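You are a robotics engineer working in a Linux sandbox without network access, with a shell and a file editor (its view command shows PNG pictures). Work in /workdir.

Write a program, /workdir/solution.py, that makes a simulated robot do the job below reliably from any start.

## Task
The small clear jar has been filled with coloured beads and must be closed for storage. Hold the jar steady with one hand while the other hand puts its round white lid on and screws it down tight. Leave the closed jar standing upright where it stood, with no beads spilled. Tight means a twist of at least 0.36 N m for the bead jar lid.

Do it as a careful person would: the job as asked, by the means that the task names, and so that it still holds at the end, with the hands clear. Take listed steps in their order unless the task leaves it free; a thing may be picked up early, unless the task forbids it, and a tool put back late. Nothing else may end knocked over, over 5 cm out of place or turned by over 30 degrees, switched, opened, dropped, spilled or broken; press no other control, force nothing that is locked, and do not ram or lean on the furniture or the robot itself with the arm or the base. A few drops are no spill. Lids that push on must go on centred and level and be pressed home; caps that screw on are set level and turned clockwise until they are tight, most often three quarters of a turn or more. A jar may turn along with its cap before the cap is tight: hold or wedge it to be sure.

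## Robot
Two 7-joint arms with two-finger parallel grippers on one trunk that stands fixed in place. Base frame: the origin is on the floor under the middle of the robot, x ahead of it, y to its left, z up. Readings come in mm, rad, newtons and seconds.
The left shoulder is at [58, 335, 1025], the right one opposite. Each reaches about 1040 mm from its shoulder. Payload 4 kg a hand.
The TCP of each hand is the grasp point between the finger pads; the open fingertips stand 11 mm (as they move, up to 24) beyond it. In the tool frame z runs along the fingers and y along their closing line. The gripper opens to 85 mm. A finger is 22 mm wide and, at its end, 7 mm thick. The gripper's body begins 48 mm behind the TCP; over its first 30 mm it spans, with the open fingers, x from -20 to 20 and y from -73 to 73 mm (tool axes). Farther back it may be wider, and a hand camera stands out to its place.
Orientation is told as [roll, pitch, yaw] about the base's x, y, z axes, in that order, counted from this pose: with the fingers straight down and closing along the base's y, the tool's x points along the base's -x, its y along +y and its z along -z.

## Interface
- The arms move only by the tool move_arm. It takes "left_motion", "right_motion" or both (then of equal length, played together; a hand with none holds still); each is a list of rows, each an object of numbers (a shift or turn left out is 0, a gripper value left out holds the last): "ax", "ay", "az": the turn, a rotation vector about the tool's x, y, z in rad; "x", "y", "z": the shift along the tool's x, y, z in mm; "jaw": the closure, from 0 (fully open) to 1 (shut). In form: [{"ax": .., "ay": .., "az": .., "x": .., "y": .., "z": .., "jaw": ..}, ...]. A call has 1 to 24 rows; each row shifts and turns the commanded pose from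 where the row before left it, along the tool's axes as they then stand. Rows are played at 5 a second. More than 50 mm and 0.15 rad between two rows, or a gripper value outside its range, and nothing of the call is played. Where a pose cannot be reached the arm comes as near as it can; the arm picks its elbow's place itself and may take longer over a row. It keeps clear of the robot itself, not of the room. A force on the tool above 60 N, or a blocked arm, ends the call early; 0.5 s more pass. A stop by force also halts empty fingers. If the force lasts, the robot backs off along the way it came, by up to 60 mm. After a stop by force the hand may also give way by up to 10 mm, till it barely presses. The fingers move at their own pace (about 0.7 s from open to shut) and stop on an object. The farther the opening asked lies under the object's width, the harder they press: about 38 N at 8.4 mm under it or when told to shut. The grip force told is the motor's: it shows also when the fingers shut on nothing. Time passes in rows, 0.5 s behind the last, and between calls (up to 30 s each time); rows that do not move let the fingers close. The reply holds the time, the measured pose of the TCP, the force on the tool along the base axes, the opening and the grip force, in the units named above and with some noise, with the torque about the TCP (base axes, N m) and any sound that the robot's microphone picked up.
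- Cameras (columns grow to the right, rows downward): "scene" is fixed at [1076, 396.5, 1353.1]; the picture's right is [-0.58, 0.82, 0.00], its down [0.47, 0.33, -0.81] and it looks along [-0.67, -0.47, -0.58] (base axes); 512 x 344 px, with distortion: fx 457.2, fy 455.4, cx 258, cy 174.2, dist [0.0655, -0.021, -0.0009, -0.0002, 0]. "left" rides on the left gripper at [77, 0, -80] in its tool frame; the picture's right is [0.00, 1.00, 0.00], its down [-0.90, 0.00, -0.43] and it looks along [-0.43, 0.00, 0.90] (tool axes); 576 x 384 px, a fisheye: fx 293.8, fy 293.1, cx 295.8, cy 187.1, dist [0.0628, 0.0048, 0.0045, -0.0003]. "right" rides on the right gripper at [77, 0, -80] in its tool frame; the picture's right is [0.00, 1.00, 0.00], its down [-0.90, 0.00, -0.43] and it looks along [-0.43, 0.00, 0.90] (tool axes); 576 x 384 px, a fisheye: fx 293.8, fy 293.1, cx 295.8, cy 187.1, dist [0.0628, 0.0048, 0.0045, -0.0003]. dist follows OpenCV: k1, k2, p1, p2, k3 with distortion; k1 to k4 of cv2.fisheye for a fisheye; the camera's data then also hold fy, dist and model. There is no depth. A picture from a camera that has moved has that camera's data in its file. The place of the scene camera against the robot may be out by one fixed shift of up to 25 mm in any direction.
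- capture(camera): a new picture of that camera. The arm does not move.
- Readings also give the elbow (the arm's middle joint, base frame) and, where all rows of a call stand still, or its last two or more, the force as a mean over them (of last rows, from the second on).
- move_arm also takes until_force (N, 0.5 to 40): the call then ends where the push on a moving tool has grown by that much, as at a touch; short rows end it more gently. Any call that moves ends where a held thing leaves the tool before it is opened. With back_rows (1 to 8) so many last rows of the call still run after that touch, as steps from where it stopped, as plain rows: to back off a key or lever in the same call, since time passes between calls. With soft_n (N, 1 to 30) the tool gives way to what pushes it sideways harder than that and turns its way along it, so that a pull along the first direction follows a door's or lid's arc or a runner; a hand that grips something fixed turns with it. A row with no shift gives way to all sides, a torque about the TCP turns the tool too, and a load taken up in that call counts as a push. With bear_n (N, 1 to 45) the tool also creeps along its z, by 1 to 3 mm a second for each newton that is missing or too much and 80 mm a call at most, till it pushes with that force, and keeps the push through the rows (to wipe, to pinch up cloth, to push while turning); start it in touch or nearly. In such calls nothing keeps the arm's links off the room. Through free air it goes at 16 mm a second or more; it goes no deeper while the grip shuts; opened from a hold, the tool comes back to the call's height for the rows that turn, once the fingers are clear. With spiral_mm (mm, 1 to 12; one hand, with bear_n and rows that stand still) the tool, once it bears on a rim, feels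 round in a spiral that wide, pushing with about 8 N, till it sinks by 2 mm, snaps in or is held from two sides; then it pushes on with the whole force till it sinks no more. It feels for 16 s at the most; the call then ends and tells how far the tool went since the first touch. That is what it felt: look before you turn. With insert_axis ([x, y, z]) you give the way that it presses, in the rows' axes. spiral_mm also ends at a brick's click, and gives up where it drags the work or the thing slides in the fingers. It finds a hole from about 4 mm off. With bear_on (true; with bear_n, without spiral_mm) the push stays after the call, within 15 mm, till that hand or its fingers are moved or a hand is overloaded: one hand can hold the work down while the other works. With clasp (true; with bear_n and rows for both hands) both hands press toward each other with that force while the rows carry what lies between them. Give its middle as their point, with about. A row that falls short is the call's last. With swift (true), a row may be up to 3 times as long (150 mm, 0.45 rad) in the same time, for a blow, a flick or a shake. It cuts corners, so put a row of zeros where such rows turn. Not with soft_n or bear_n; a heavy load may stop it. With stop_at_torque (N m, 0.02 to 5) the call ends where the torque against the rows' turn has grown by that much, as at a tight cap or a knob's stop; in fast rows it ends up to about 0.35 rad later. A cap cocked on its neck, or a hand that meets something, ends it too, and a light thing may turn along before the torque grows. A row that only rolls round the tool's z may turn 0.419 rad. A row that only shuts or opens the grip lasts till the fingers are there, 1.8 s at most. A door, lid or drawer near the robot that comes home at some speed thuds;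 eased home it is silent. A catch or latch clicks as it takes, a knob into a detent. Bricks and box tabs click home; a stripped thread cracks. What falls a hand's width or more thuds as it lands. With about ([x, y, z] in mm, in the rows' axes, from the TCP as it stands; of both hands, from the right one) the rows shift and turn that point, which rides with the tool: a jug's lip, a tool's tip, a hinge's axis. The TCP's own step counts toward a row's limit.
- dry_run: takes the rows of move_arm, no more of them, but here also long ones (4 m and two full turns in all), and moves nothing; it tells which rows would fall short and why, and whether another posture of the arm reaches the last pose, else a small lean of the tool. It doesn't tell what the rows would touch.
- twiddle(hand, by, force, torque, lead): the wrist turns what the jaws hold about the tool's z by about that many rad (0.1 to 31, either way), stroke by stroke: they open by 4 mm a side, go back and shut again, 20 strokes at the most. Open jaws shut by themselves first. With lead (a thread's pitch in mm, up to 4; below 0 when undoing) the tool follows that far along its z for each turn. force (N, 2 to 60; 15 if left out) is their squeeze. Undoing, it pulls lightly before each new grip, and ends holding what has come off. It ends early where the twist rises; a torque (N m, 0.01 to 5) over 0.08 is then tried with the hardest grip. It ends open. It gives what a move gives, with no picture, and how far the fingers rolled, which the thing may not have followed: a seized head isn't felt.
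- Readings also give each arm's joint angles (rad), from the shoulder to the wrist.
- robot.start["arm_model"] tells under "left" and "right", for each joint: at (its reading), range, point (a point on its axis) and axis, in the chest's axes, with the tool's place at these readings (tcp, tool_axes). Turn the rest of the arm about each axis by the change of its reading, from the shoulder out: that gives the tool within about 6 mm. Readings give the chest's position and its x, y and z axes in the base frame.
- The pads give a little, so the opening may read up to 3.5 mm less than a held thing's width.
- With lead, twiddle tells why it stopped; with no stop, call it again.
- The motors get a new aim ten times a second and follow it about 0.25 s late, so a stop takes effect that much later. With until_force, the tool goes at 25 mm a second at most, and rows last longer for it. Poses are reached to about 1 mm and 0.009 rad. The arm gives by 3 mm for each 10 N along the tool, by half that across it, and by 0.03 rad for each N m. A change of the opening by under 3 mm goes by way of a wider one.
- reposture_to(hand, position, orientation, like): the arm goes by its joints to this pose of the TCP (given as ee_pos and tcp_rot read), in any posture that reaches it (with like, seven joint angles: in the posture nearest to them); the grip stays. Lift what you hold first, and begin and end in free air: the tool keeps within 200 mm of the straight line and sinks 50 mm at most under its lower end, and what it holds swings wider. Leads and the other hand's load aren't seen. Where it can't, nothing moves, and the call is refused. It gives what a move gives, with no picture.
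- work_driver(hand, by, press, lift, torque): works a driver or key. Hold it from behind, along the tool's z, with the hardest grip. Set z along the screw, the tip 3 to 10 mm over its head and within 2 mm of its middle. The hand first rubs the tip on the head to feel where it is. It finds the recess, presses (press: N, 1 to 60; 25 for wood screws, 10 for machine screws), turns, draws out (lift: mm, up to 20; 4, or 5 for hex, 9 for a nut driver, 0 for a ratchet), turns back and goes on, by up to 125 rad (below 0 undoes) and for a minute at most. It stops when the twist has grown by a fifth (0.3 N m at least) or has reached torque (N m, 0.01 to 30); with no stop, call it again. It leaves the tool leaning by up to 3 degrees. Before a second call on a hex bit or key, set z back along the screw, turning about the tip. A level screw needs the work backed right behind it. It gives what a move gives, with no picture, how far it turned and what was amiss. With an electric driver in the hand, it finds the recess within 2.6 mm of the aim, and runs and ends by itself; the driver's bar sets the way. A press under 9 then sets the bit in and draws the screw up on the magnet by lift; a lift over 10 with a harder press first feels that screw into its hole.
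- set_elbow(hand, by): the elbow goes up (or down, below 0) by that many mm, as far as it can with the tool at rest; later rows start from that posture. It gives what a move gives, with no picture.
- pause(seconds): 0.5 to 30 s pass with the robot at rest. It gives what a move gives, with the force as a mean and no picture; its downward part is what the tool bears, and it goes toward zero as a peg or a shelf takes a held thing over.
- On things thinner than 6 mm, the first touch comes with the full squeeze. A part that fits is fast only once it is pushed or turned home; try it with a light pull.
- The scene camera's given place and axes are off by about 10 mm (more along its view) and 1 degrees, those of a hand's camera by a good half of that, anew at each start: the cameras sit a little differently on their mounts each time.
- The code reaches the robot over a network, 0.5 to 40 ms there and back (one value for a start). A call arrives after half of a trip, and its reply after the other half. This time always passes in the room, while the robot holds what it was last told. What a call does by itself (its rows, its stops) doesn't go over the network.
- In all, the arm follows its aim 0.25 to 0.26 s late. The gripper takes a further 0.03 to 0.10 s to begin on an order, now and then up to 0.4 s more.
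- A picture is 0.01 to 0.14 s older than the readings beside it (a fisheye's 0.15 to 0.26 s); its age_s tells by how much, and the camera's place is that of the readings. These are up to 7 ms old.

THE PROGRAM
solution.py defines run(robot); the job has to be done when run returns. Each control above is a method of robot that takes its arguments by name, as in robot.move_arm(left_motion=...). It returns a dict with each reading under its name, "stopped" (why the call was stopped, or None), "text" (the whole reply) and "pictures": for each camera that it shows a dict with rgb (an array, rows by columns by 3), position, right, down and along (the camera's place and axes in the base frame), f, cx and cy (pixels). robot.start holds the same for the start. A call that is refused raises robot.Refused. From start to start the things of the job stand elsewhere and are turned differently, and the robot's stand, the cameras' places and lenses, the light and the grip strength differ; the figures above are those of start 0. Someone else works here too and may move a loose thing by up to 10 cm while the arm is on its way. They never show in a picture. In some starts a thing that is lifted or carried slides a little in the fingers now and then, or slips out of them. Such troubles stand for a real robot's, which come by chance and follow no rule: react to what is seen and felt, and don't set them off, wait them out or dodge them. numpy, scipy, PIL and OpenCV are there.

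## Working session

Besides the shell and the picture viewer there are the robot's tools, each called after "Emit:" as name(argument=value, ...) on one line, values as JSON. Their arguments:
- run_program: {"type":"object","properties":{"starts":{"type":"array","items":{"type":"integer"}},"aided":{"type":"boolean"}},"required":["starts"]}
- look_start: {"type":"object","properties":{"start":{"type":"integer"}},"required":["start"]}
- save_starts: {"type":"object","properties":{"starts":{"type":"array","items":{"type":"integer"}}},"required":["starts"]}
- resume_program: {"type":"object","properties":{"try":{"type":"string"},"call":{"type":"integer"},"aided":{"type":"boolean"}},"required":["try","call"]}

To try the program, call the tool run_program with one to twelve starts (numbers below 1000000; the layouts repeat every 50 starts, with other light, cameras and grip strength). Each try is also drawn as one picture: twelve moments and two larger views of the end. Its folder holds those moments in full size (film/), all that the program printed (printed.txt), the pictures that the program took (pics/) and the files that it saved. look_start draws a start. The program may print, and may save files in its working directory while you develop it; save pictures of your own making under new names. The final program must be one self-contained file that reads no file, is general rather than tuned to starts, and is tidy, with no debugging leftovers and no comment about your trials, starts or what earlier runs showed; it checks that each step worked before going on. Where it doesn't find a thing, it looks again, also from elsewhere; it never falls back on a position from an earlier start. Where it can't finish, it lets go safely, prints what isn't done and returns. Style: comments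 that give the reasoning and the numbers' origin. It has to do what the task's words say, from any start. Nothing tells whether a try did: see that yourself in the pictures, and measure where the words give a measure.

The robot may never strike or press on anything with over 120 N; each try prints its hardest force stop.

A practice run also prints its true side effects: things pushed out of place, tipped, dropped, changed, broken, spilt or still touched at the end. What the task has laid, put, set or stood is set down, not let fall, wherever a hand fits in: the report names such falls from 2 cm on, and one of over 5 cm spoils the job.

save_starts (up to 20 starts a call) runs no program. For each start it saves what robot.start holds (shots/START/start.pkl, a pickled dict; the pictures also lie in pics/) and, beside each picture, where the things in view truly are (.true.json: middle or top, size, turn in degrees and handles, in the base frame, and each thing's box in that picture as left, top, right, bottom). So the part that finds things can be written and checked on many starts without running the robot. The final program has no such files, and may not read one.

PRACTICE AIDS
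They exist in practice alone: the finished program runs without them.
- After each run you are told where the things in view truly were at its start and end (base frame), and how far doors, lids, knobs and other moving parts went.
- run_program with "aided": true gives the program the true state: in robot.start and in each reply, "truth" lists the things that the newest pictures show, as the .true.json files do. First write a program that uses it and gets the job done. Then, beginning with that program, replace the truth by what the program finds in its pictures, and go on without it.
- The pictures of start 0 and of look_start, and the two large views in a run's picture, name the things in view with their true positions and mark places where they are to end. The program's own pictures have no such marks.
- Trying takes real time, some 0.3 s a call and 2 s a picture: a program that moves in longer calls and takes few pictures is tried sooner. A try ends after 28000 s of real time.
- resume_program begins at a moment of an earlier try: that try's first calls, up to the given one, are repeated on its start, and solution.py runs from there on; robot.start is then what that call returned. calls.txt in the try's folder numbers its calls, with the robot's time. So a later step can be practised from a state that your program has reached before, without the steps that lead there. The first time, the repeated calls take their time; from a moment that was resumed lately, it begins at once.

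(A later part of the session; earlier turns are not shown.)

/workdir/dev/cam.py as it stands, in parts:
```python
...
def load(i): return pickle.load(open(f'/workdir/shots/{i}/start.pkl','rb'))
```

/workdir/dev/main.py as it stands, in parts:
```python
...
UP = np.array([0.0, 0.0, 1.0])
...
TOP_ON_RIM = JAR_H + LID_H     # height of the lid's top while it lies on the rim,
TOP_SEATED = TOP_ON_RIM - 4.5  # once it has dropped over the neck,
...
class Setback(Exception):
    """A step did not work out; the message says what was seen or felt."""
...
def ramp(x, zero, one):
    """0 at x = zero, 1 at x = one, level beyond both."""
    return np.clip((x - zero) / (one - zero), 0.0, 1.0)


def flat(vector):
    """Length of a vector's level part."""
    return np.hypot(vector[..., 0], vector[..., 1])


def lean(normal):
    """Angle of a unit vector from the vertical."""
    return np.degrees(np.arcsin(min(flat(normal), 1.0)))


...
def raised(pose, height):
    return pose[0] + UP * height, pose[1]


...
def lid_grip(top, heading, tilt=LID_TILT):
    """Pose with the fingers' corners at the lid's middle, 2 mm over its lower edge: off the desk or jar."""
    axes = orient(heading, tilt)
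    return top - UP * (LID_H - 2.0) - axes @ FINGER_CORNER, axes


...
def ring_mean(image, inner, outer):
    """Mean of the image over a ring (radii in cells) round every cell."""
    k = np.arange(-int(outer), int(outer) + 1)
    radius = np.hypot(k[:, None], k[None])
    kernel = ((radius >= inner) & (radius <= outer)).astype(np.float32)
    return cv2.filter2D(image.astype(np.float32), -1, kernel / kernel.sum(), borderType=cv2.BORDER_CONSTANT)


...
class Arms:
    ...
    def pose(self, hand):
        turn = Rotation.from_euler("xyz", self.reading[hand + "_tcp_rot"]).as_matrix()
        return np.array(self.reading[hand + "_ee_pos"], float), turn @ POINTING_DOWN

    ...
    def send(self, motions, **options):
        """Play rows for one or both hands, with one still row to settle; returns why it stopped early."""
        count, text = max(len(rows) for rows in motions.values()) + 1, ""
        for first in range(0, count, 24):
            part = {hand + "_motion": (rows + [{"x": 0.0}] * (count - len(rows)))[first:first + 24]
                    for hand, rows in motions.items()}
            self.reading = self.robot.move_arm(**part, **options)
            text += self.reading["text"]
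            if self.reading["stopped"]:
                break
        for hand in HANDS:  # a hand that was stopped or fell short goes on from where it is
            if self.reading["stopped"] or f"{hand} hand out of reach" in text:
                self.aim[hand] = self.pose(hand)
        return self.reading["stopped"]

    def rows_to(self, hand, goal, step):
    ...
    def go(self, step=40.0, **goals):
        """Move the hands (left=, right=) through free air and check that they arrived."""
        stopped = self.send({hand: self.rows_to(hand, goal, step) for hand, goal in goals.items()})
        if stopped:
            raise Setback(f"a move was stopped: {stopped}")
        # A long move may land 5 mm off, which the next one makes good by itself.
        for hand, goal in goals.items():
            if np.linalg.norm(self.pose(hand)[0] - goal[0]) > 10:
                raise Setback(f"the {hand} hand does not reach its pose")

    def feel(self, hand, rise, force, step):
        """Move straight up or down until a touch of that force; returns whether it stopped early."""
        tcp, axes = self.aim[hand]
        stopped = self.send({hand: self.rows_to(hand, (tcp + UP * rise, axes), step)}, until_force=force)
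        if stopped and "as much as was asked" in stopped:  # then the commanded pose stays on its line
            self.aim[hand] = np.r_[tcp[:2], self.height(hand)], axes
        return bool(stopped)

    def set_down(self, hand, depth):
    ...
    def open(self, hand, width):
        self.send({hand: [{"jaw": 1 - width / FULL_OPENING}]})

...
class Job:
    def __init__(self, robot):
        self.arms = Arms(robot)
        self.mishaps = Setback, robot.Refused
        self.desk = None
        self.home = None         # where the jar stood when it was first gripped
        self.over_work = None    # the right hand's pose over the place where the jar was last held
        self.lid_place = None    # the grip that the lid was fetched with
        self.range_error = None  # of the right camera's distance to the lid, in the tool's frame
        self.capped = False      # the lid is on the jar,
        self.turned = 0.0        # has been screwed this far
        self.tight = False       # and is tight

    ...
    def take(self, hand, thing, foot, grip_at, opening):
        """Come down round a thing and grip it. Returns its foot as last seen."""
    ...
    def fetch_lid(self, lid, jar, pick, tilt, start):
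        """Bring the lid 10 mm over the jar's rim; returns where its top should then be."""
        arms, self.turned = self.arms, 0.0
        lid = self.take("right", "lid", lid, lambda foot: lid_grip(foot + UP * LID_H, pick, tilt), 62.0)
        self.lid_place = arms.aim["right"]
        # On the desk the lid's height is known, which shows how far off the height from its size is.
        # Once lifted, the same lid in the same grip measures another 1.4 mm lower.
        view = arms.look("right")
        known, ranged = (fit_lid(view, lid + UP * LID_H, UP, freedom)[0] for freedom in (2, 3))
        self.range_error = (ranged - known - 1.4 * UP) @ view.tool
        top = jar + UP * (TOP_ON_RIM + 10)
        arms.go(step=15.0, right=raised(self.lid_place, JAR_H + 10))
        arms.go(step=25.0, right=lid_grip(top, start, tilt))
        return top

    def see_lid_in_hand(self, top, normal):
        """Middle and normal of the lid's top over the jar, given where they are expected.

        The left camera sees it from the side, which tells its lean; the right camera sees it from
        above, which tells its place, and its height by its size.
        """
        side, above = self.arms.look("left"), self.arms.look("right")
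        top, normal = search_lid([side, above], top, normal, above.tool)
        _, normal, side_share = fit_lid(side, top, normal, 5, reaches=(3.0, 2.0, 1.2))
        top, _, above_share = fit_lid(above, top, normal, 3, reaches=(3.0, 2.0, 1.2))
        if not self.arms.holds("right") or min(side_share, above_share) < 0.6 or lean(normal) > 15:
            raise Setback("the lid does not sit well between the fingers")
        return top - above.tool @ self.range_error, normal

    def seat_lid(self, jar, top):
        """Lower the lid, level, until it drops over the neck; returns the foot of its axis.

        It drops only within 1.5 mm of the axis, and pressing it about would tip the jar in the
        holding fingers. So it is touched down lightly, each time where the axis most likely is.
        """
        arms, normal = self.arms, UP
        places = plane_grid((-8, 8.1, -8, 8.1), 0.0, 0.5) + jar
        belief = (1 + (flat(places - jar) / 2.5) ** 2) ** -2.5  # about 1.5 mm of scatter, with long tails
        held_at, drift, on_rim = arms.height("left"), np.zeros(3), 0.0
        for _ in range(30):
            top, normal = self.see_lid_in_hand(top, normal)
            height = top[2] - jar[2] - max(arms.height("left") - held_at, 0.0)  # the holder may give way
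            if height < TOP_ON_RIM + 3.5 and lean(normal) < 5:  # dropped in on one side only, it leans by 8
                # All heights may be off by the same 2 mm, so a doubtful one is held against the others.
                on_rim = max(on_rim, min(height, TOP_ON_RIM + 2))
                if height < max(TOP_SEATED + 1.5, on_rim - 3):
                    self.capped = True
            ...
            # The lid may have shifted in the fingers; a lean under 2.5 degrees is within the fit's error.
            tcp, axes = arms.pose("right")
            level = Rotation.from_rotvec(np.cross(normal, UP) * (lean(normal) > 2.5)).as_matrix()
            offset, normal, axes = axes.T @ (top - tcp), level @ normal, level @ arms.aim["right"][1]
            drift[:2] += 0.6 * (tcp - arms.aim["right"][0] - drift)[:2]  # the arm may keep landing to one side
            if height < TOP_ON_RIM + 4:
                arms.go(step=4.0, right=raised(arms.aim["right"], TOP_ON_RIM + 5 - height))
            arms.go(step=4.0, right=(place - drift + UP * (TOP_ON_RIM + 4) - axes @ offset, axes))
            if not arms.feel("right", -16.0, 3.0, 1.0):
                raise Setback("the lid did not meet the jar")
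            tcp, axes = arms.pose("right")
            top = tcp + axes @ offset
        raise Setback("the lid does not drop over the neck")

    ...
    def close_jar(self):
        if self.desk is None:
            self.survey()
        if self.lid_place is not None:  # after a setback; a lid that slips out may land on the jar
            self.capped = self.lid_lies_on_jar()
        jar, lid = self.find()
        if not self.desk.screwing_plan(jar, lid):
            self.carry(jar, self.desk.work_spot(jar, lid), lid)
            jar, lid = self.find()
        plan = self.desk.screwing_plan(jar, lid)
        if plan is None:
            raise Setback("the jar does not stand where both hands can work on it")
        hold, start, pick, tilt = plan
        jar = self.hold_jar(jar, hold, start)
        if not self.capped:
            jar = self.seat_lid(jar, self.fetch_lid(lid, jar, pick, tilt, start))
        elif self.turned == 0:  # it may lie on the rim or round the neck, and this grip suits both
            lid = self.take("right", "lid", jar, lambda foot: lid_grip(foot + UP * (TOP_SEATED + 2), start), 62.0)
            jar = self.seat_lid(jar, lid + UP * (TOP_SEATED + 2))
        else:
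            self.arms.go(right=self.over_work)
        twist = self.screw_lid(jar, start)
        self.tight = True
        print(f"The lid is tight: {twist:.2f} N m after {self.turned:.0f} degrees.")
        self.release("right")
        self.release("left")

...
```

```bash
cd /workdir; ls dev runs | head -150; cat dev/dbg.py; cat dev/fault.py; cat dev/build.sh dev/buildf.sh
```

```text
dev:
build.sh
buildf.sh
cam.py
dbg.py
desks.pkl
e1.py
e2.py
e3.py
e4.py
e5.py
e6.py
e7.py
e8.py
fault.py
lib0.py
lib1.py
main.py
main_v1.py
main_v2.py
mkdesks.py
mkset.py
mont.py
p1.py
seat.py
t1.py
t10.py
t11.py
t12.py
t2.py
t20.py
t21.py
t22.py
t23.py
t24.py
t25.py
t3.py
t30.py
t31.py
t32.py
t33.py
t34.py
t35.py
t4.py
t5.py
t6.py
t7.py
t8.py
t9.py
tw.py
vis.py

runs:
003_start0
004_start0
005_start0
006_start0
007_start0
008_start0
009_start0
010_start0
010_start1
010_start10
010_start2
010_start20
010_start21
010_start27
010_start3
011_start0
012_start1
012_start2
012_start3
012_start4
012_start5
012_start6
012_start7
012_start8
013_start3
013_start5
013_start7
013_start9
014_start10
014_start11
014_start12
014_start13
014_start14
014_start15
014_start16
014_start17
014_start18
014_start19
014_start7
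014_start9
015_start13
016_start11
016_start19
017_start20
017_start21
017_start22
017_start23
017_start24
017_start25
018_start26
018_start27
018_start28
018_start29
018_start50
018_start51
018_start52
018_start53
018_start54
018_start55
018_start56
018_start57
019_start58
020_start59
020_start60
020_start61
020_start62
020_start63
020_start64


# ======== development wrapper
import pickle as _pk, time as _tm
np.set_printoptions(precision=2,suppress=True,linewidth=220)
_run=run
class _Spy:
    def __init__(s,r): s.r=r; s.start=r.start; s.Refused=r.Refused; s.n=0; s.log=[]; s.last=r.start; s.f=open('trace.txt','w'); s.notes=[]
    def truth(s,r):
        return ' '.join('%s%s y%s t%s'%(t['name'][5:].replace('jar lid','lid'),t['centre'],t.get('yaw'),t.get('tilt')) for t in r.get('truth',[]) if 'bead jar' in t['name'])
    def say(s,*a): print(*a,file=s.f,flush=True)
    def move_arm(s,**k):
        r=s.r.move_arm(**k); s.n+=1; s.last=r
        for h in HANDS:
            if h+'_motion' in k: s.say(s.n,'t',r['time_s'],h[0],len(k[h+'_motion']),'p',r[h+'_ee_pos'],'F',r[h+'_ft_force'],'T',r[h+'_wrist_torque'],'w',r[h+'_width'],r[h+'_finger_force'],'j',np.round(r[h+'_joint angles'],1)[[0,2,4,6]],(r['stopped'] or '').replace('the force on the tool changed by as much as was asked','TOUCH')[:150].split('; the commanded')[0],[l for l in r['text'].split('\n') if not l.startswith(('time_s','left_','right_','chest','stopped','left joints','right joints'))] or '')
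        return r
    def reposture_to(s,**k):
        r=s.r.reposture_to(**k); s.n+=1; s.last=r; h=k['hand']; s.say(s.n,'t',r['time_s'],'reposture',h,r[h+'_ee_pos'],r[h+'_tcp_rot'],r[h+'_joint angles'],r['stopped']); return r
    def capture(s,**k):
        r=s.r.capture(**k); s.n+=1; c=k['camera']
        s.log.append(dict(n=s.n,cam=c,pic=r['pictures'][c],read={a:b for a,b in r.items() if a!='pictures'},last={a:b for a,b in s.last.items() if a!='pictures'},tag=''))
        s.say(s.n,'shot',c,s.truth(r)); return r
def _wrap(owner,name,spy,show=True):
    f=getattr(owner,name) if not isinstance(owner,dict) else owner[name]
    def g(*a,**k):
        t=_tm.process_time()
        out=f(*a,**k); o=out
        if name=='calibrate': o=(out[0],len(out[1]),a[0][0].mount.place)
        spy.say('   >>',name,[x for x in a if isinstance(x,(str,float,np.ndarray))],'->',o,'%.1fs'%(_tm.process_time()-t)); return out
    if isinstance(owner,dict): owner[name]=g
    else: setattr(owner,name,g)
def run(robot):
    spy=_Spy(robot)
    for n in ('calibrate',): _wrap(globals(),n,spy)
    for n in ('see','find','hold_jar','see_lid_in_hand','lid_lies_on_jar','seat_lid','screw_lid','carry','let_go'): _wrap(Job,n,spy)
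    for n in ('work_spot',): _wrap(Desk,n,spy)
    f=fit_lid
    def fl(*a,**k):
        o=f(*a,**k); spy.say('      fit',o[0],np.degrees(o[1][:2]),round(o[2],2)); return o
    globals()['fit_lid']=fl
    tw=Arms.twist; sd=Arms.send; err=[]
    def s2(s,m,**k):
        import sys
        before={h:s.aim[h] for h in m}; o=sd(s,m,**k); fr=sys._getframe(1); who=fr.f_code.co_name+'<'+fr.f_back.f_code.co_name
        for h in m:
            p=s.pose(h); a=before[h]; err.append(dict(n=spy.n,h=h,who=who,aim=a,pose=p,stop=o))
            spy.say('        err',h[0],who,p[0]-a[0],Rotation.from_matrix(p[1]@a[1].T).as_rotvec()*1000)
        return o
    Arms.send=s2; spy.err=err
    def t2(s,h,a):
        o=tw(s,h,a)
        if h=='left': spy.say('      twist %.2f %.2f'%(tw(s,'right',a),o),a,s.force('left'),s.pose('left')[0])
        return o
    Arms.twist=t2
    import builtins
    def pr(*a,**k):
        builtins.print(*a,**k)
        if 'file' not in k: builtins.print('##',*a,file=spy.f,flush=True)
    globals()['print']=pr
    try: _run(spy)
    finally:
        _pk.dump(spy.log,open('log.pkl','wb')); _pk.dump(spy.err,open('err.pkl','wb')); print('calls',spy.n,'t',spy.last['time_s'])

# ======== fault injection (practice only)
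import os as _os
_run2=run
def run(robot):
    n=int(_os.getcwd().split('start')[-1].split('/')[0]) if 'start' in _os.getcwd() else -1
    fault=FAULTS.get(n,''); print('cwd',_os.getcwd(),'fault',fault); done=set()
    def once(k):
        if k in fault.split() and k not in done: done.add(k); return True
    def drop(job,hand):
        job.arms.open(hand,70.); job.arms.shut(hand) if 0 else None; raise Setback('injected drop')
    f0=Job.seat_lid
    def seat(s,jar,top):
        if once('over'): drop(s,'right')
        if once('rim'):
            s.arms.go(step=4.,right=(s.arms.aim['right'][0]+[3.5,0,-8],s.arms.aim['right'][1])); drop(s,'right')
        if once('edge'):
            s.arms.go(step=4.,right=(s.arms.aim['right'][0]+[6,-11,0],s.arms.aim['right'][1])); drop(s,'right')
        if once('beside'):
            s.arms.go(step=4.,right=(s.arms.aim['right'][0]+[0,-32,0],s.arms.aim['right'][1])); drop(s,'right')
        if once('near'):
            s.arms.go(step=4.,right=(s.arms.aim['right'][0]+[10,-62,0],s.arms.aim['right'][1])); drop(s,'right')
        return f0(s,jar,top)
    Job.seat_lid=seat
    f1=Job.turn_lid
    def turn(s,jar,start,sense):
        for t in f1(s,jar,start,sense):
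            if sense>0 and s.turned>100 and once('jam'): t=0.35
            if sense>0 and s.turned>130 and once('mid'): raise Setback('injected stop')
            yield t
    Job.turn_lid=turn
    f2=Job.find
    def find(s):
        j,l=f2(s)
        if once('jarmoved'): j=j+[-30,60,0]
        elif l is not None and once('lidmoved'): l=l+[30,-50,0]
        return j,l
    Job.find=find
    f3=Arms.go
    def go(s,step=40.,**g):
        import sys
        if step==15. and sys._getframe(1).f_code.co_name=='carry':
            (h,p),=g.items(); job=sys._getframe(1).f_locals['self']
            if once('jarback' if job.tight else 'jardrop'):
                f3(s,step,**{h:between(s.aim[h],p,.5)}); drop(job,h)
        return f3(s,step,**g)
    Arms.go=go
    _run2(robot)
#!/bin/sh
cd /workdir/dev
if [ "$1" = dbg ]; then cat main.py dbg.py > ../solution.py; else cp main.py ../solution.py; fi
python3 -m py_compile ../solution.py
#!/bin/sh
cd /workdir/dev; cat main.py dbg.py fault.py > ../solution.py; echo "FAULTS=$1" >> ../solution.py; python3 -m py_compile ../solution.py
```

```bash
cd /workdir && cat dev/seat.py dev/tw.py dev/t35.py
```

```text
import re,sys,numpy as np
for run in sys.argv[1:]:
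    print(run)
    last=''
    for l in open(run+'/trace.txt'):
        if ' shot right' in l: last=l.split('shot right')[1].strip(); n=l.split()[0]
        if 'TOUCH' in l and ' r ' in l[:16]: F=re.search(r'F \[.*?\]',l)[0]
        if '>> see_lid_in_hand' in l:
            a=re.findall(r'array\((\[.*?\])',l); 
            print(' ',n,last.replace('.0',''),'| exp',a[0],'saw',a[2],np.degrees(eval(a[3])[:2]).round(0),sh[-2:])
        if l.startswith('      fit'): sh=(sh if 'sh' in dir() else [])[-2:]+[l.split()[-1]]
        if l.startswith('##') or '>> hold_jar' in l or '>> seat_lid' in l or 'lies_on' in l: print(' ',l.strip()[:170])
import re,sys
for run in sys.argv[1:]:
    out=[];g=None
    for l in open(run+'/trace.txt'):
        m=re.search(r'twist (\S+) (\S+)',l)
        if m and l.startswith('      twist'): out.append('%.2f'%((float(m[1])-float(m[2]))/2))
        m=re.search(r'^\d+ t \S+ r .* w (\S+) (\S+) j',l)
        if m and 58<float(m[1])<60 and out and out[-1]!='|': out.append('|')
        if m and 46<float(m[1])<51: g=m[2]
        if l.startswith('## The lid'): res=l.strip()
    print(run[5:],g,' '.join(out[-16:]),res[20:])
import re,glob,numpy as np
np.set_printoptions(precision=1,suppress=True,linewidth=200)
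R=[]
for f in sorted(glob.glob('runs/01[6789]*/trace.txt')+glob.glob('runs/02*/trace.txt')):
    fits=[];ref=None
    for l in open(f):
        if l.startswith('      fit'): fits.append(np.array(l.split('[')[1].split(']')[0].split(),float))
        m=re.search(r"^\d+ t \S+ r \d+ p (\[.*?\]).* w (\S+)",l)
        if m:
            z=eval(m[1])[2]
            if ref is None and len(fits)>1 and fits[-1][2]<816 and np.linalg.norm(fits[-1][:2]-fits[-2][:2])<1.5 and 48<float(m[2])<50.5 and z>860: ref=fits[-1][2]-fits[-2][2]; z0=zl; desk=fits[-2][2]-11
            zl=z
        if '>> seat_lid' in l and ref is not None:
            R.append((fits[-1][2]-desk-62.5,ref,fits[-1][2]-desk-62.5-ref,zl-z0+11-62.5)); print(f[5:16],np.array(R[-1])); break
R=np.array(R); print(R.mean(0),R.std(0))
```

```bash
cd /workdir && cat > dev/t36.py <<'E'
import pickle,glob,numpy as np,sys
np.set_printoptions(precision=1,suppress=True,linewidth=220)
for f in sorted(glob.glob('runs/01[789]*/err.pkl')+glob.glob('runs/02*/err.pkl')):
    e=pickle.load(open(f,'rb'))
    d=[(x['pose'][0]-x['aim'][0]) for x in e if x['who']=='go<turn_lid']
    print(f[5:16],' '.join('%.1f,%.1f,%.1f'%tuple(v) for v in d[:14]))
E
python3 dev/t36.py; grep -n "go<turn_lid" runs/020_start62/trace.txt | head -30
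```

```text
017_start20 0.5,0.2,-0.2 0.4,0.2,0.1 0.0,0.8,-0.9 0.7,0.3,-0.0 0.1,0.4,-0.8 -0.3,-0.1,-0.3 0.1,-0.2,-0.4
017_start21 -0.2,0.7,-0.2 -1.2,-0.3,0.4 -1.2,0.1,1.4 -0.9,1.3,0.8 -1.3,0.4,-0.5 -0.7,-0.0,1.3 -0.3,0.8,0.3
017_start22 1.7,-0.6,0.0 0.9,-0.5,0.2 0.3,-0.4,0.3 0.8,-0.8,0.8 1.2,-0.8,0.7 0.7,-0.9,0.4 1.4,-1.5,0.9
017_start23 -0.3,-0.4,-0.1 0.1,-0.0,-0.1 0.5,0.9,-0.6 -0.2,0.2,-0.1 0.6,0.5,-0.8 0.6,0.3,-0.2 -0.3,0.6,-0.3
017_start24 -1.1,0.5,0.9 -1.3,-0.1,-0.5 -0.9,0.7,0.0 -0.2,0.4,0.7 -0.3,-0.1,-1.0 -1.7,0.3,-0.2 -0.2,-0.2,-0.2
017_start25 -0.5,-0.5,-0.2 -0.1,0.4,1.3 -0.2,-0.0,0.5 1.2,-0.6,-0.1 0.8,-0.8,0.8 2.0,-0.9,0.7 0.6,-0.2,1.4
018_start26 -0.3,-0.2,-0.1 -0.5,-0.6,-0.2 0.4,0.0,-0.4 -0.3,0.2,-0.9 -1.2,0.6,0.0 -0.5,-0.1,-1.1 -0.8,0.5,0.2
018_start27 0.3,-0.1,-0.4 -1.0,-0.5,-1.3 0.3,-0.1,0.2 0.3,-0.7,-1.0 -0.3,-0.7,0.3 0.4,0.2,-0.8 0.3,-0.8,-0.4
018_start28 1.4,-0.9,-1.1 0.9,-0.7,0.4 1.1,0.1,-0.2 0.6,-0.9,0.6 0.8,-0.4,0.4 -0.0,0.0,0.8 0.1,0.1,0.2
018_start29 -0.8,-0.0,0.3 -0.5,0.3,-0.8 -0.8,0.4,0.4 -0.7,0.2,0.2 -1.0,0.0,0.1 -1.2,0.1,0.5 -1.4,0.3,0.3
018_start50 1.7,0.1,-0.9 2.6,0.3,-0.6 2.3,0.6,-0.4 1.5,0.4,-0.7 1.6,1.2,-0.9 1.1,0.9,-0.5 1.5,1.6,-0.4
018_start51 -0.1,-1.0,-0.6 -0.2,-0.6,0.1 -0.1,-0.6,0.0 -1.0,-0.5,0.3 0.1,-0.2,-0.2 -0.6,0.3,-0.2 -0.7,-0.3,-0.4
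018_start52 0.2,-0.4,-0.3 -0.3,0.1,-0.7 -0.3,-0.7,-0.5 0.7,0.2,-0.8 -0.3,-0.2,0.1 0.3,-0.3,-1.1 -0.4,0.0,-0.7
018_start53 0.9,-0.9,-0.8 0.5,-0.5,-0.4 1.5,-0.5,-0.9 0.9,-1.0,0.2 1.0,-0.3,0.4 0.8,-0.6,-0.1 1.3,-0.3,0.4
018_start54 -0.7,0.7,0.4 -0.0,0.9,0.0 -0.7,0.2,0.4 -1.0,0.4,0.2 -1.0,0.2,0.2 -0.4,0.6,1.2 -0.8,0.7,0.4
018_start55 1.4,-0.8,-0.1 0.5,-0.0,0.6 1.2,-1.0,-0.2 0.8,-0.5,0.5 0.5,-0.3,-0.6 1.5,-1.2,-0.4 -0.0,0.0,-0.5
018_start56 -0.4,1.0,-0.2 -1.4,0.4,-0.6 -1.1,0.5,-0.9 -0.4,0.4,-0.2 -0.2,0.8,-0.8 0.6,0.6,-0.5 0.1,0.6,-0.2
018_start57 -0.7,0.7,0.4 -0.4,-0.0,0.4 0.0,0.3,0.0 -1.1,0.2,-0.9 -0.9,0.8,0.1 -0.3,-0.7,0.3 -1.3,0.2,-0.6
019_start58 
020_start59 
020_start60 
020_start61 
020_start62 
020_start63 
020_start64 
```

```bash
cd /workdir && grep -n "err r" runs/020_start62/trace.txt | grep -v "push" | sed -n 14,70p | cut -c1-140; python3 - <<'E'
import pickle,numpy as np
np.set_printoptions(precision=1,suppress=True,linewidth=220)
e=pickle.load(open('/workdir/runs/020_start62/err.pkl','rb'))
print(set(x['who'] for x in e))
E
```

```text
87:        err r feel<take [ 2.2  -0.93 -0.83] [ 2.73  2.76 -5.6 ]
89:        err r shut<take [ 2.2  -1.23  0.07] [ 1.99  0.77 -3.72]
94:        err r go<go [ 0.9  -0.33 -1.63] [ 1.5  -0.55 -5.14]
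96:        err r go<go [ 3.57 -1.11 -0.24] [  1.6    0.13 -10.47]
98:        err r go<go [ 3.87 -0.51 -0.94] [  1.6    0.13 -10.47]
100:        err r open<drop [ 3.77 -0.51  0.06] [ 1.6   0.14 -3.47]
103:        err r open<release [ 3.77 -0.61  0.06] [ 1.6   0.14 -3.47]
105:        err r go<go [ 3.27 -1.21 -1.03] [ 1.6   0.14 -2.47]
107:        err r go<go [-1.7 -0.1 -1. ] [-0.02 -3.6  -9.59]
109:        err r open<release [-1.7  0.  -1. ] [ -1.43  -3.6  -11.01]
124:        err r go<go [-0.71 -2.12 -0.03] [-3.39 -0.29 -6.47]
127:        err r go<go [-2.   1.6  1.2] [ 0.01  3.4  -5.59]
132:        err r go<go [0.6 1.2 0.9] [-1.2   4.51 -5.21]
144:        err r go<go [ 0.3 -0.1 -0.4] [-2.83  1.4  -3.23]
148:        err r open<release [ 0.4  0.1 -0.3] [-3.54  1.4  -1.94]
150:        err r go<go [ 0.4  0.1 -0.3] [-3.54  1.4  -1.94]
152:        err r open<release [ 0.4  0.1 -0.3] [-3.54  1.4  -1.94]
163:        err r go<go [-0.01 -0.82  2.87] [ 5.9  -3.01  1.98]
166:        err r go<go [-1.   2.  -1.2] [ 3.53 -0.6   5.13]
171:        err r go<go [-0.6  1.   0.6] [ 3.45 -0.46  5.63]
183:        err r go<go [ 0.  -0.2  0.8] [ 1.41 -3.6   2.01]
186:        err r go<go [-3.2  -1.65  0.17] [ 4.03 -4.6   0.57]
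190:        err r go<go [-0.6 -0.1 -0.4] [ 1.41 -1.6  -0.18]
205:        err r open<take [ 0.3 -1.1  0.6] [ 1.41 -1.6  -0.18]
207:        err r go<go [-3.06  1.12  4.27] [0.18 1.98 1.87]
212:        err r go<go [-2.27  0.07  4.37] [ 0.29  0.76 -0.83]
214:        err r feel<take [-1.57  0.87  1.67] [ 0.29  0.76 -0.83]
216:        err r shut<take [-1.57  0.97  1.87] [0.29 0.76 0.17]
221:        err r go<go [-1.77  1.07  1.07] [0.29 0.76 0.17]
223:        err r go<go [-1.42 -1.34  1.67] [ 3.71 -1.09  2.11]
230:        err r go<go [-1.22 -0.08  1.53] [ 5.25 -4.98  3.65]
232:        err r feel<seat_lid [-1.42 -0.18  9.83] [ 5.25 -4.98  3.65]
239:        err r go<go [-1.42 -0.38  0.01] [ 5.25 -4.98  3.65]
241:        err r go<go [-1.47 -0.57 -0.41] [ 5.25 -4.98  3.65]
243:        err r feel<seat_lid [-1.37 -0.97  9.39] [ 5.25 -4.98  3.65]
250:        err r go<go [-1.37 -0.57 -0.77] [ 5.25 -4.98  3.65]
252:        err r go<go [-1.16 -0.3  -0.78] [ 5.25 -4.98  3.65]
254:        err r feel<seat_lid [-1.86 -0.8   9.22] [ 5.25 -4.98  3.65]
261:        err r go<go [-1.96 -0.6  -0.09] [ 5.25 -4.98  3.65]
263:        err r go<go [-2.81 -1.44 -0.4 ] [ 5.25 -4.98  3.65]
265:        err r feel<seat_lid [-2.71 -1.44  9.4 ] [ 5.25 -4.98  3.65]
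272:        err r go<go [-3.01 -1.44 -0.48] [ 5.25 -4.98  3.65]
274:        err r go<go [-2.64 -0.83 -0.59] [ 5.16 -3.4   4.88]
276:        err r feel<seat_lid [-2.84 -1.93  9.21] [ 5.25 -4.98  3.65]
283:        err r go<go [-3.04 -1.73 -0.04] [ 5.25 -4.98  3.65]
285:        err r go<go [-3.43 -1.6   0.04] [ 5.25 -4.98  3.65]
287:        err r feel<seat_lid [-2.63 -1.4   9.44] [ 5.25 -4.98  3.65]
294:        err r go<go [-2.63 -1.   -0.52] [ 5.25 -4.98  3.65]
296:        err r go<go [-3.2  -1.11 -0.03] [ 5.25 -4.98  3.65]
298:        err r feel<seat_lid [-3.2  -2.51  9.37] [ 5.25 -4.98  3.65]
305:        err r go<go [-3.2  -2.61 -0.08] [ 5.25 -4.98  3.65]
307:        err r go<go [-3.24 -2.17 -0.09] [ 5.25 -4.98  3.65]
309:        err r feel<seat_lid [-4.34 -3.07  9.41] [ 5.25 -4.98  3.65]
316:        err r go<go [-3.64 -2.47 -0.23] [ 5.25 -4.98  3.65]
318:        err r go<go [-3.9  -2.87 -0.24] [ 5.25 -4.98  3.65]
320:        err r feel<seat_lid [-4.3  -2.97  9.36] [ 5.25 -4.98  3.65]
327:        err r go<go [-4.2  -3.57 -0.37] [ 5.25 -4.98  3.65]
{'feel<withdraw', 'push<turn_lid', 'feel<take', 'shut<take', 'open<turn_lid', 'open<take', 'shut<turn_lid', 'feel<lay_lid_back', 'open<drop', 'open<release', 'feel<seat_lid', 'go<go'}
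```

```bash
cd /workdir && python3 - <<'E'
import pickle,numpy as np
np.set_printoptions(precision=1,suppress=True,linewidth=220)
e=pickle.load(open('/workdir/runs/020_start62/err.pkl','rb'))
for i,x in enumerate(e):
    if x['h']=='right' and x['who'] in('open<turn_lid','feel<seat_lid','feel<lay_lid_back','feel<withdraw','open<release'): print(x['n'],x['who'],x['pose'][0]-x['aim'][0],(x['stop'] or '')[:0],end=' | ')
E
echo; grep -m3 -o "stopped.*" runs/020_start62/calls.txt | cut -c1-400; sed -n 230,233p runs/020_start62/trace.txt | cut -c1-400
```

```text
45 open<release [ 3.8 -0.6  0.1]  | 48 open<release [-1.7  0.  -1. ]  | 63 open<release [ 0.4  0.1 -0.3]  | 65 open<release [ 0.4  0.1 -0.3]  | 99 feel<seat_lid [-1.4 -0.2  9.8]  | 104 feel<seat_lid [-1.4 -1.   9.4]  | 109 feel<seat_lid [-1.9 -0.8  9.2]  | 114 feel<seat_lid [-2.7 -1.4  9.4]  | 119 feel<seat_lid [-2.8 -1.9  9.2]  | 124 feel<seat_lid [-2.6 -1.4  9.4]  | 129 feel<seat_lid [-3.2 -2.5  9.4]  | 134 feel<seat_lid [-4.3 -3.1  9.4]  | 139 feel<seat_lid [-4.3 -3.   9.4]  | 144 feel<seat_lid [-4.4 -3.1  9.3]  | 149 feel<seat_lid [-3.7 -3.5  9.3]  | 154 feel<seat_lid [-5.  -4.2  9. ]  | 159 feel<seat_lid [-4.7 -4.7  9.2]  | 164 feel<seat_lid [-5.4 -4.8  9.1]  | 169 feel<seat_lid [-6.  -4.7  9. ]  | 172 open<turn_lid [-6.  -4.7  0. ]  | 180 open<turn_lid [-7.2 -4.9  0.1]  | 188 open<turn_lid [-6.2 -5.2  2. ]  | 196 open<turn_lid [-6.2 -5.6  2.1]  | 204 open<turn_lid [-6.2 -4.8  0.2]  | 212 open<turn_lid [-6.4 -5.3  0.8]  | 220 open<turn_lid [-7.4 -5.4  1.8]  | 228 open<turn_lid [-8.  -4.1  2. ]  | 236 open<turn_lid [-6.2 -4.6  0.1]  | 244 open<turn_lid [-6.7 -5.6  1.9]  | 252 open<turn_lid [-6.8 -5.5  1.3]  | 260 open<turn_lid [-6.7 -5.3  2.1]  | 268 feel<lay_lid_back [-7.  -4.6  0.3]  | 272 feel<withdraw [-6.2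 -6.3 27.8]  | 273 open<release [-6.9 -6.8  0.1]  | 310 feel<seat_lid [ 0.3 -0.5 12.8]  | 315 feel<seat_lid [ 0.1  0.  12.9]  | 320 feel<seat_lid [ 0.4 -0.1 12.8]  | 325 feel<seat_lid [ 0.5 -0.1 12.7]  | 330 feel<seat_lid [-0.  -0.3 12.7]  | 335 feel<seat_lid [ 0.   0.5 13. ]  | 340 feel<seat_lid [-0.  -0.2 12.8]  | 345 feel<seat_lid [ 0.3 -0.7 13.3]  | 350 feel<seat_lid [ 0.5 -0.5 12.8]  | 355 feel<seat_lid [ 0.4  0.  12.4]  | 360 feel<seat_lid [ 0.6  0.1 12.7]  | 365 feel<seat_lid [-0.1 -0.2 13.1]  | 370 feel<seat_lid [ 0.5 -0.  13.4]  | 375 feel<seat_lid [ 0.5  0.4 12.9]  | 380 feel<seat_lid [ 0.2  0.3 12.9]  | 385 feel<seat_lid [ 0.3 -0.1 12.7]  | 390 feel<seat_lid [ 0.7  1.1 12.8]  | 395 feel<seat_lid [ 0.6  0.3 13.2]  | 400 feel<seat_lid [ 0.3  0.1 13.1]  | 405 feel<seat_lid [ 0.1  0.2 12.7]  | 410 feel<seat_lid [-0.1  0.2 12.6]  | 415 feel<seat_lid [ 0.2  0.1 12.8]  | 420 feel<seat_lid [ 0.1  0.5 12.8]  | 425 feel<seat_lid [ 0.2  0.7 13.6]  | 430 feel<seat_lid [-0.1  1.3 12.5]  | 435 feel<seat_lid [ 0.3  0.4 14.3]  | 440 feel<seat_lid [ 0.5  0.8 12.8]  | 445 feel<seat_lid [ 0.7  0.4 12.8]  | 450 feel<seat_lid [ 0.3  1.  13.4]  | 455 feel<seat_lid [ 0.6  0.5 12.9]  | 456 feel<lay_lid_back [ 0.1  0.1 -0.1]  | 460 feel<withdraw [ 0.1  0.8 28.4]  | 461 open<release [-0.3  0.7  0. ]  | 464 open<release [-0.5 -0.6 -1.5]  | 500 feel<seat_lid [ 0.1  0.1 12.8]  | 505 feel<seat_lid [ 1.3  0.9 13.3]  | 510 feel<seat_lid [ 0.3 -0.  13.2]  | 515 feel<seat_lid [ 0.7  0.7 13.3]  | 520 feel<seat_lid [-0.2  1.3 13.2]  | 525 feel<seat_lid [ 1.4  0.5 13.2]  | 530 feel<seat_lid [ 0.6  1.  13.3]  | 535 feel<seat_lid [ 0.8  0.1 13.2]  | 540 feel<seat_lid [ 0.6  1.2 13.4]  | 545 feel<seat_lid [ 0.1  0.5 13.3]  | 550 feel<seat_lid [ 1.3  0.6 12.7]  | 555 feel<seat_lid [ 1.5  0.2 12.7]  |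 560 feel<seat_lid [ 0.6  0.7 12.6]  | 565 feel<seat_lid [ 0.4  0.1 13.2]  | 570 feel<seat_lid [ 1.8  0.8 13.2]  | 575 feel<seat_lid [ 0.9 -0.3 12.8]  | 580 feel<seat_lid [ 1.2  0.4 13. ]  | 585 feel<seat_lid [ 0.6  0.8 12.9]  | 590 feel<seat_lid [ 0.6  0.9 12.8]  | 595 feel<seat_lid [ 0.6  0.2 12.6]  | 600 feel<seat_lid [ 0.8  0.5 13.3]  | 605 feel<seat_lid [ 0.9 -0.4 13. ]  | 610 feel<seat_lid [ 0.4  0.1 13.1]  | 615 feel<seat_lid [-0.   0.  12.8]  | 620 feel<seat_lid [ 1.1 -0.4 13. ]  | 625 feel<seat_lid [ 0.7  0.2 13.4]  | 630 feel<seat_lid [ 0.3  0.5 12.3]  | 635 feel<seat_lid [ 0.9  0.2 13.1]  | 640 feel<seat_lid [ 0.7  0.8 13.8]  | 645 feel<seat_lid [ 1.1  0.6 12.6]  | 646 feel<lay_lid_back [-0.1 -0.   0.4]  | 650 feel<withdraw [ 1.7  0.7 29.4]  | 651 open<release [0.2 0.7 0. ]  | 654 open<release [ 0.9  1.7 -1.2]  | 690 feel<seat_lid [ 0.4  0.7 13. ]  | 695 feel<seat_lid [ 0.9  0.2 12.9]  | 700 feel<seat_lid [ 0.5  0.1 12.8]  | 705 feel<seat_lid [ 0.1  0.6 12.8]  | 710 feel<seat_lid [ 0.7  0.1 12.9]  | 715 feel<seat_lid [ 0.2  1.  12.9]  | 720 feel<seat_lid [ 1.   0.8 12.8]  | 725 feel<seat_lid [ 0.5  1.  12.6]  | 730 feel<seat_lid [ 0.1  0.5 12.4]  | 735 feel<seat_lid [ 0.7  0.2 13. ]  | 740 feel<seat_lid [ 0.5  0.1 12.7]  | 745 feel<seat_lid [ 1.1  0.3 13.1]  | 750 feel<seat_lid [ 1.2  0.7 13. ]  | 755 feel<seat_lid [ 0.2  0.3 13.1]  | 760 feel<seat_lid [ 0.5  0.5 12.6]  | 765 feel<seat_lid [ 0.3  0.5 12.7]  | 770 feel<seat_lid [ 0.4  0.2 12.7]  | 775 feel<seat_lid [ 0.2  0.2 12.9]  | 780 feel<seat_lid [ 0.9  0.7 12.9]  | 785 feel<seat_lid [ 0.1  0.1 12.7]  | 790 feel<seat_lid [ 0.1  0.5 12.9]  | 795 feel<seat_lid [-0.1 -0.1 12.4]  | 800 feel<seat_lid [ 0.2 -0.  12.5]  | 805 feel<seat_lid [ 1.2 -0.2 12.6]  | 810 feel<seat_lid [ 0.4  0.4 12.4]  | 815 feel<seat_lid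 [ 0.7  1.2 12.6]  | 820 feel<seat_lid [ 0.4  1.1 12.8]  | 825 feel<seat_lid [ 0.4 -0.1 13. ]  | 830 feel<seat_lid [ 0.3  0.4 12.7]  | 835 feel<seat_lid [-0.   0.  13.5]  | 836 feel<lay_lid_back [0.5 0.1 0. ]  | 840 feel<withdraw [ 0.9  0.1 28.1]  | 841 open<release [-0.1  1.  -0.3]  | 844 open<release [1.7 1.8 1.2]  | 880 feel<seat_lid [ 1.2 -1.2 13.1]  | 885 feel<seat_lid [ 0.6 -1.7 13.3]  | 890 feel<seat_lid [ 0.8 -0.6 13.4]  | 895 feel<seat_lid [ 0.6 -0.7 13.2]  | 900 feel<seat_lid [ 1.  -0.6 13.5]  | 905 feel<seat_lid [ 0.5 -0.9 13.4]  | 910 feel<seat_lid [ 0.8 -0.7 13.4]  | 915 feel<seat_lid [ 1.  -0.5 13.3]  | 920 feel<seat_lid [ 0.6 -0.8 13. ]  | 925 feel<seat_lid [ 1.2 -1.4 13.3]  | 930 feel<seat_lid [ 0.3 -1.  13.4]  | 935 feel<seat_lid [ 0.7 -0.5 13.2]  | 940 feel<seat_lid [ 0.7 -0.9 13.1]  | 945 feel<seat_lid [ 0.7  0.2 13.4]  | 950 feel<seat_lid [ 1.3 -0.2 13.7]  | 955 feel<seat_lid [ 1.2 -0.2 13.3]  | 960 feel<seat_lid [ 1.1 -0.1 13.7]  | 965 feel<seat_lid [ 1.3  0.1 13.4]  | 970 feel<seat_lid [ 0.5 -0.1 13.1]  | 975 feel<seat_lid [ 1.2 -0.2 13.8]  | 980 feel<seat_lid [ 0.8 -0.5 12.7]  | 985 feel<seat_lid [ 0.6  0.1 12.7]  | 990 feel<seat_lid [ 1.2  0.  13.6]  | 995 feel<seat_lid [ 1.4 -0.4 14.8]  | 1000 feel<seat_lid [ 1.   0.2 14.4]  | 1005 feel<seat_lid [ 0.8 -0.7 13. ]  | 1010 feel<seat_lid [ 1.2 -0.3 13.3]  | 1015 feel<seat_lid [ 0.9 -0.7 13.4]  | 1020 feel<seat_lid [ 0.5 -0.2 13.1]  | 1025 feel<seat_lid [ 1.   0.  12.9]  | 1026 feel<lay_lid_back [0.4 0.4 0.6]  | 1030 feel<withdraw [ 0.2 -0.8 36.4]  | 1031 open<release [ 0.7 -0.2 -0.2]  | 1034 open<release [-1.7  1.9 -2.6]  | 1070 feel<seat_lid [ 0.6  0.4 13.4]  | 1075 feel<seat_lid [ 0.1 -0.2 13.5]  | 1080 feel<seat_lid [ 0.5  0.  13.2]  | 1085 feel<seat_lid [ 0.5 -0.2 13.2]  | 1090 feel<seat_lid [ 0.4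 -0.  13.4]  | 1095 feel<seat_lid [ 0.3  0.4 13.2]  | 1100 feel<seat_lid [ 0.2  0.2 13.1]  | 1105 feel<seat_lid [ 0.9  0.2 13.5]  | 1110 feel<seat_lid [ 0.5 -0.5 13.2]  | 1115 feel<seat_lid [ 0.4 -0.  13.1]  | 1120 feel<seat_lid [ 1.2 -0.2 12.8]  | 1125 feel<seat_lid [ 1.1  0.3 13.2]  | 1130 feel<seat_lid [-0.3  0.1 13.4]  | 1135 feel<seat_lid [ 0.1  0.1 12.9]  | 1140 feel<seat_lid [ 0.3  0.8 13.2]  | 1145 feel<seat_lid [-0.1  0.5 14.2]  | 1150 feel<seat_lid [-0.4  0.2 13. ]  | 1155 feel<seat_lid [-0.1 -0.5 13.6]  | 1160 feel<seat_lid [-0.1 -0.  13.3]  | 1165 feel<seat_lid [ 1.1 -0.8 12.9]  | 1170 feel<seat_lid [-0.2  0.4 13.4]  | 1175 feel<seat_lid [ 0.3 -0.4 13.3]  | 1180 feel<seat_lid [ 0.4  0.4 13.3]  | 1185 feel<seat_lid [ 0.1 -0.4 13. ]  | 1190 feel<seat_lid [-0.  -0.1 13.5]  | 1195 feel<seat_lid [-0.2  0.2 13.6]  | 1200 feel<seat_lid [-0.8  0.4 13.1]  | 1205 feel<seat_lid [ 0.3 -0.5 12.9]  | 1210 feel<seat_lid [ 0.3 -0.1 13. ]  | 1215 feel<seat_lid [-0.2 -0.5 13.3]  | 1216 feel<lay_lid_back [ 0.1 -0.1 -1.6]  | 1220 feel<withdraw [ 0.7 -0.6 33.7]  | 1221 open<release [ 0.7 -0.6  0. ]  | 1224 open<release [-1.2 -0.5  2.6]  | 
        err r go<go [-1.22 -0.08  1.53] [ 5.25 -4.98  3.65]
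99 t 176.1 r 18 p [683.7, 87.2, 880.4] F [0.7, 0.0, 1.3] T [-0.03, -0.02, 0.03] w 49.3 41.4 j [ 0.1 -0.8  0.1  1.2] stopped in row 13 (right hand): TOUCH 
        err r feel<seat_lid [-1.42 -0.18  9.83] [ 5.25 -4.98  3.65]
100 shot left jar[682.0, 91.0, 828.0] y-84.0 t1 lid[682.0, 94.0, 862.0] y-180.0 t179
```

```bash
cd /workdir && cp dev/main.py dev/main_v3.py && python3 - <<'E'
s=open('dev/main.py').read()
def rep(a,b):
    global s
    assert s.count(a)==1,(s.count(a),a)
    s=s.replace(a,b)
rep('''        if stopped and "as much as was asked" in stopped:  # then the commanded pose stays on its line
            self.aim[hand] = np.r_[tcp[:2], self.height(hand)], axes
''','''        if stopped and "as much as was asked" in stopped:
            # The commanded pose then stays near its line. An offset from that is part scatter, part lasting.
            self.aim[hand] = tcp + (self.pose(hand)[0] - tcp) * [0.6, 0.6, 1.0], axes
''')
rep('''        self.range_error = None  # of the right camera's distance to the lid, in the tool's frame
''','''        self.lid_in_grip = None  # the lid's top in the tool's frame when it was gripped
        self.range_error = None  # of the right camera's distance to the lid, in the tool's frame
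''')
rep('''        self.range_error = (ranged - known - 1.4 * UP) @ view.tool
''','''        self.range_error = (ranged - known - 1.4 * UP) @ view.tool
        self.lid_in_grip = (known - view.tcp) @ view.tool
''')
rep('''    def see_lid_in_hand(self, top, normal):
''','''    def regrip_lid(self, jar, start):
        """Grip a loose lid on the jar, halfway between the heights it may have; returns where its top may be."""
        top = (TOP_SEATED + TOP_ON_RIM) / 2
        lid = self.take("right", "lid", jar, lambda foot: lid_grip(foot + UP * top, start), 62.0)
        tcp, axes = self.arms.pose("right")
        self.lid_in_grip = (lid + UP * TOP_ON_RIM - tcp) @ axes
        return lid + UP * top

    def see_lid_in_hand(self, top, normal):
''')
a=s.index("        held_at, drift, on_rim =");b=s.index('''            if not arms.feel("right", -16.0''')
s=s[:a]+'''        held_at = arms.height("left")
        for _ in range(30):
            top, normal = self.see_lid_in_hand(top, normal)
            tcp, axes = arms.pose("right")
            # The grip tells the height within 0.5 mm unless the lid has slid, which is always downward;
            # the picture tells it within 1.5 mm. And the holding hand may have given way upward.
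            height = min((tcp + axes @ self.lid_in_grip)[2], top[2] + 1)
            height -= jar[2] + max(arms.height("left") - held_at, 0.0)
            if height < TOP_ON_RIM + 4 and lean(normal) < 5:  # dropped in on one side only, it leans by 8
                if height < TOP_ON_RIM - 1.5:
                    self.capped = True
                    return np.r_[top[:2], jar[2]]
                belief *= 1 - 0.85 * ramp(flat(places - top), 1.6, 0.6)
            place = places[np.unravel_index(ring_mean(belief, 0, 2.0).argmax(), belief.shape)]
            # The lid may have shifted in the fingers; a lean under 2.5 degrees is within the fit's error.
            level = Rotation.from_rotvec(np.cross(normal, UP) * (lean(normal) > 2.5)).as_matrix()
            offset, normal, axes = axes.T @ (top - tcp), level @ normal, level @ arms.aim["right"][1]
            if height < TOP_ON_RIM + 4:
                arms.go(step=4.0, right=raised(arms.aim["right"], TOP_ON_RIM + 5 - height))
            arms.go(step=4.0, right=(place + UP * (TOP_ON_RIM + 4) - axes @ offset, axes))
'''+s[b:]
rep('''        elif self.turned == 0:  # it may lie on the rim or round the neck, and this grip suits both
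            lid = self.take("right", "lid", jar, lambda foot: lid_grip(foot + UP * (TOP_SEATED + 2), start), 62.0)
            jar = self.seat_lid(jar, lid + UP * (TOP_SEATED + 2))
''','''        elif self.turned == 0:
            jar = self.seat_lid(jar, self.regrip_lid(jar, start))
''')
open('dev/main.py','w').write(s)
E
sed -n '/def seat_lid/,/def turn_lid/p' dev/main.py
```

```text
    def seat_lid(self, jar, top):
        """Lower the lid, level, until it drops over the neck; returns the foot of its axis.

        It drops only within 1.5 mm of the axis, and pressing it about would tip the jar in the
        holding fingers. So it is touched down lightly, each time where the axis most likely is.
        """
        arms, normal = self.arms, UP
        places = plane_grid((-8, 8.1, -8, 8.1), 0.0, 0.5) + jar
        belief = (1 + (flat(places - jar) / 2.5) ** 2) ** -2.5  # about 1.5 mm of scatter, with long tails
        held_at = arms.height("left")
        for _ in range(30):
            top, normal = self.see_lid_in_hand(top, normal)
            tcp, axes = arms.pose("right")
            # The grip tells the height within 0.5 mm unless the lid has slid, which is always downward;
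            # the picture tells it within 1.5 mm. And the holding hand may have given way upward.
            height = min((tcp + axes @ self.lid_in_grip)[2], top[2] + 1)
            height -= jar[2] + max(arms.height("left") - held_at, 0.0)
            if height < TOP_ON_RIM + 4 and lean(normal) < 5:  # dropped in on one side only, it leans by 8
                if height < TOP_ON_RIM - 1.5:
                    self.capped = True
                    return np.r_[top[:2], jar[2]]
                belief *= 1 - 0.85 * ramp(flat(places - top), 1.6, 0.6)
            place = places[np.unravel_index(ring_mean(belief, 0, 2.0).argmax(), belief.shape)]
            # The lid may have shifted in the fingers; a lean under 2.5 degrees is within the fit's error.
            level = Rotation.from_rotvec(np.cross(normal, UP) * (lean(normal) > 2.5)).as_matrix()
            offset, normal, axes = axes.T @ (top - tcp), level @ normal, level @ arms.aim["right"][1]
            if height < TOP_ON_RIM + 4:
                arms.go(step=4.0, right=raised(arms.aim["right"], TOP_ON_RIM + 5 - height))
            arms.go(step=4.0, right=(place + UP * (TOP_ON_RIM + 4) - axes @ offset, axes))
            if not arms.feel("right", -16.0, 3.0, 1.0):
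                raise Setback("the lid did not meet the jar")
            tcp, axes = arms.pose("right")
            top = tcp + axes @ offset
        raise Setback("the lid does not drop over the neck")

    def turn_lid(self, jar, start, sense):
```

```bash
cd /workdir && python3 - <<'E'
s=open('dev/main.py').read()
def rep(a,b):
    global s
    assert s.count(a)==1,(s.count(a),a)
    s=s.replace(a,b)
rep('''                raise Setback(f"the {hand} hand does not reach its pose")
''','''                self.aim[hand] = self.pose(hand)
                raise Setback(f"the {hand} hand does not reach its pose")
''')
open('dev/main.py','w').write(s)
E
sh dev/build.sh dbg
```

```text
(no output)
```

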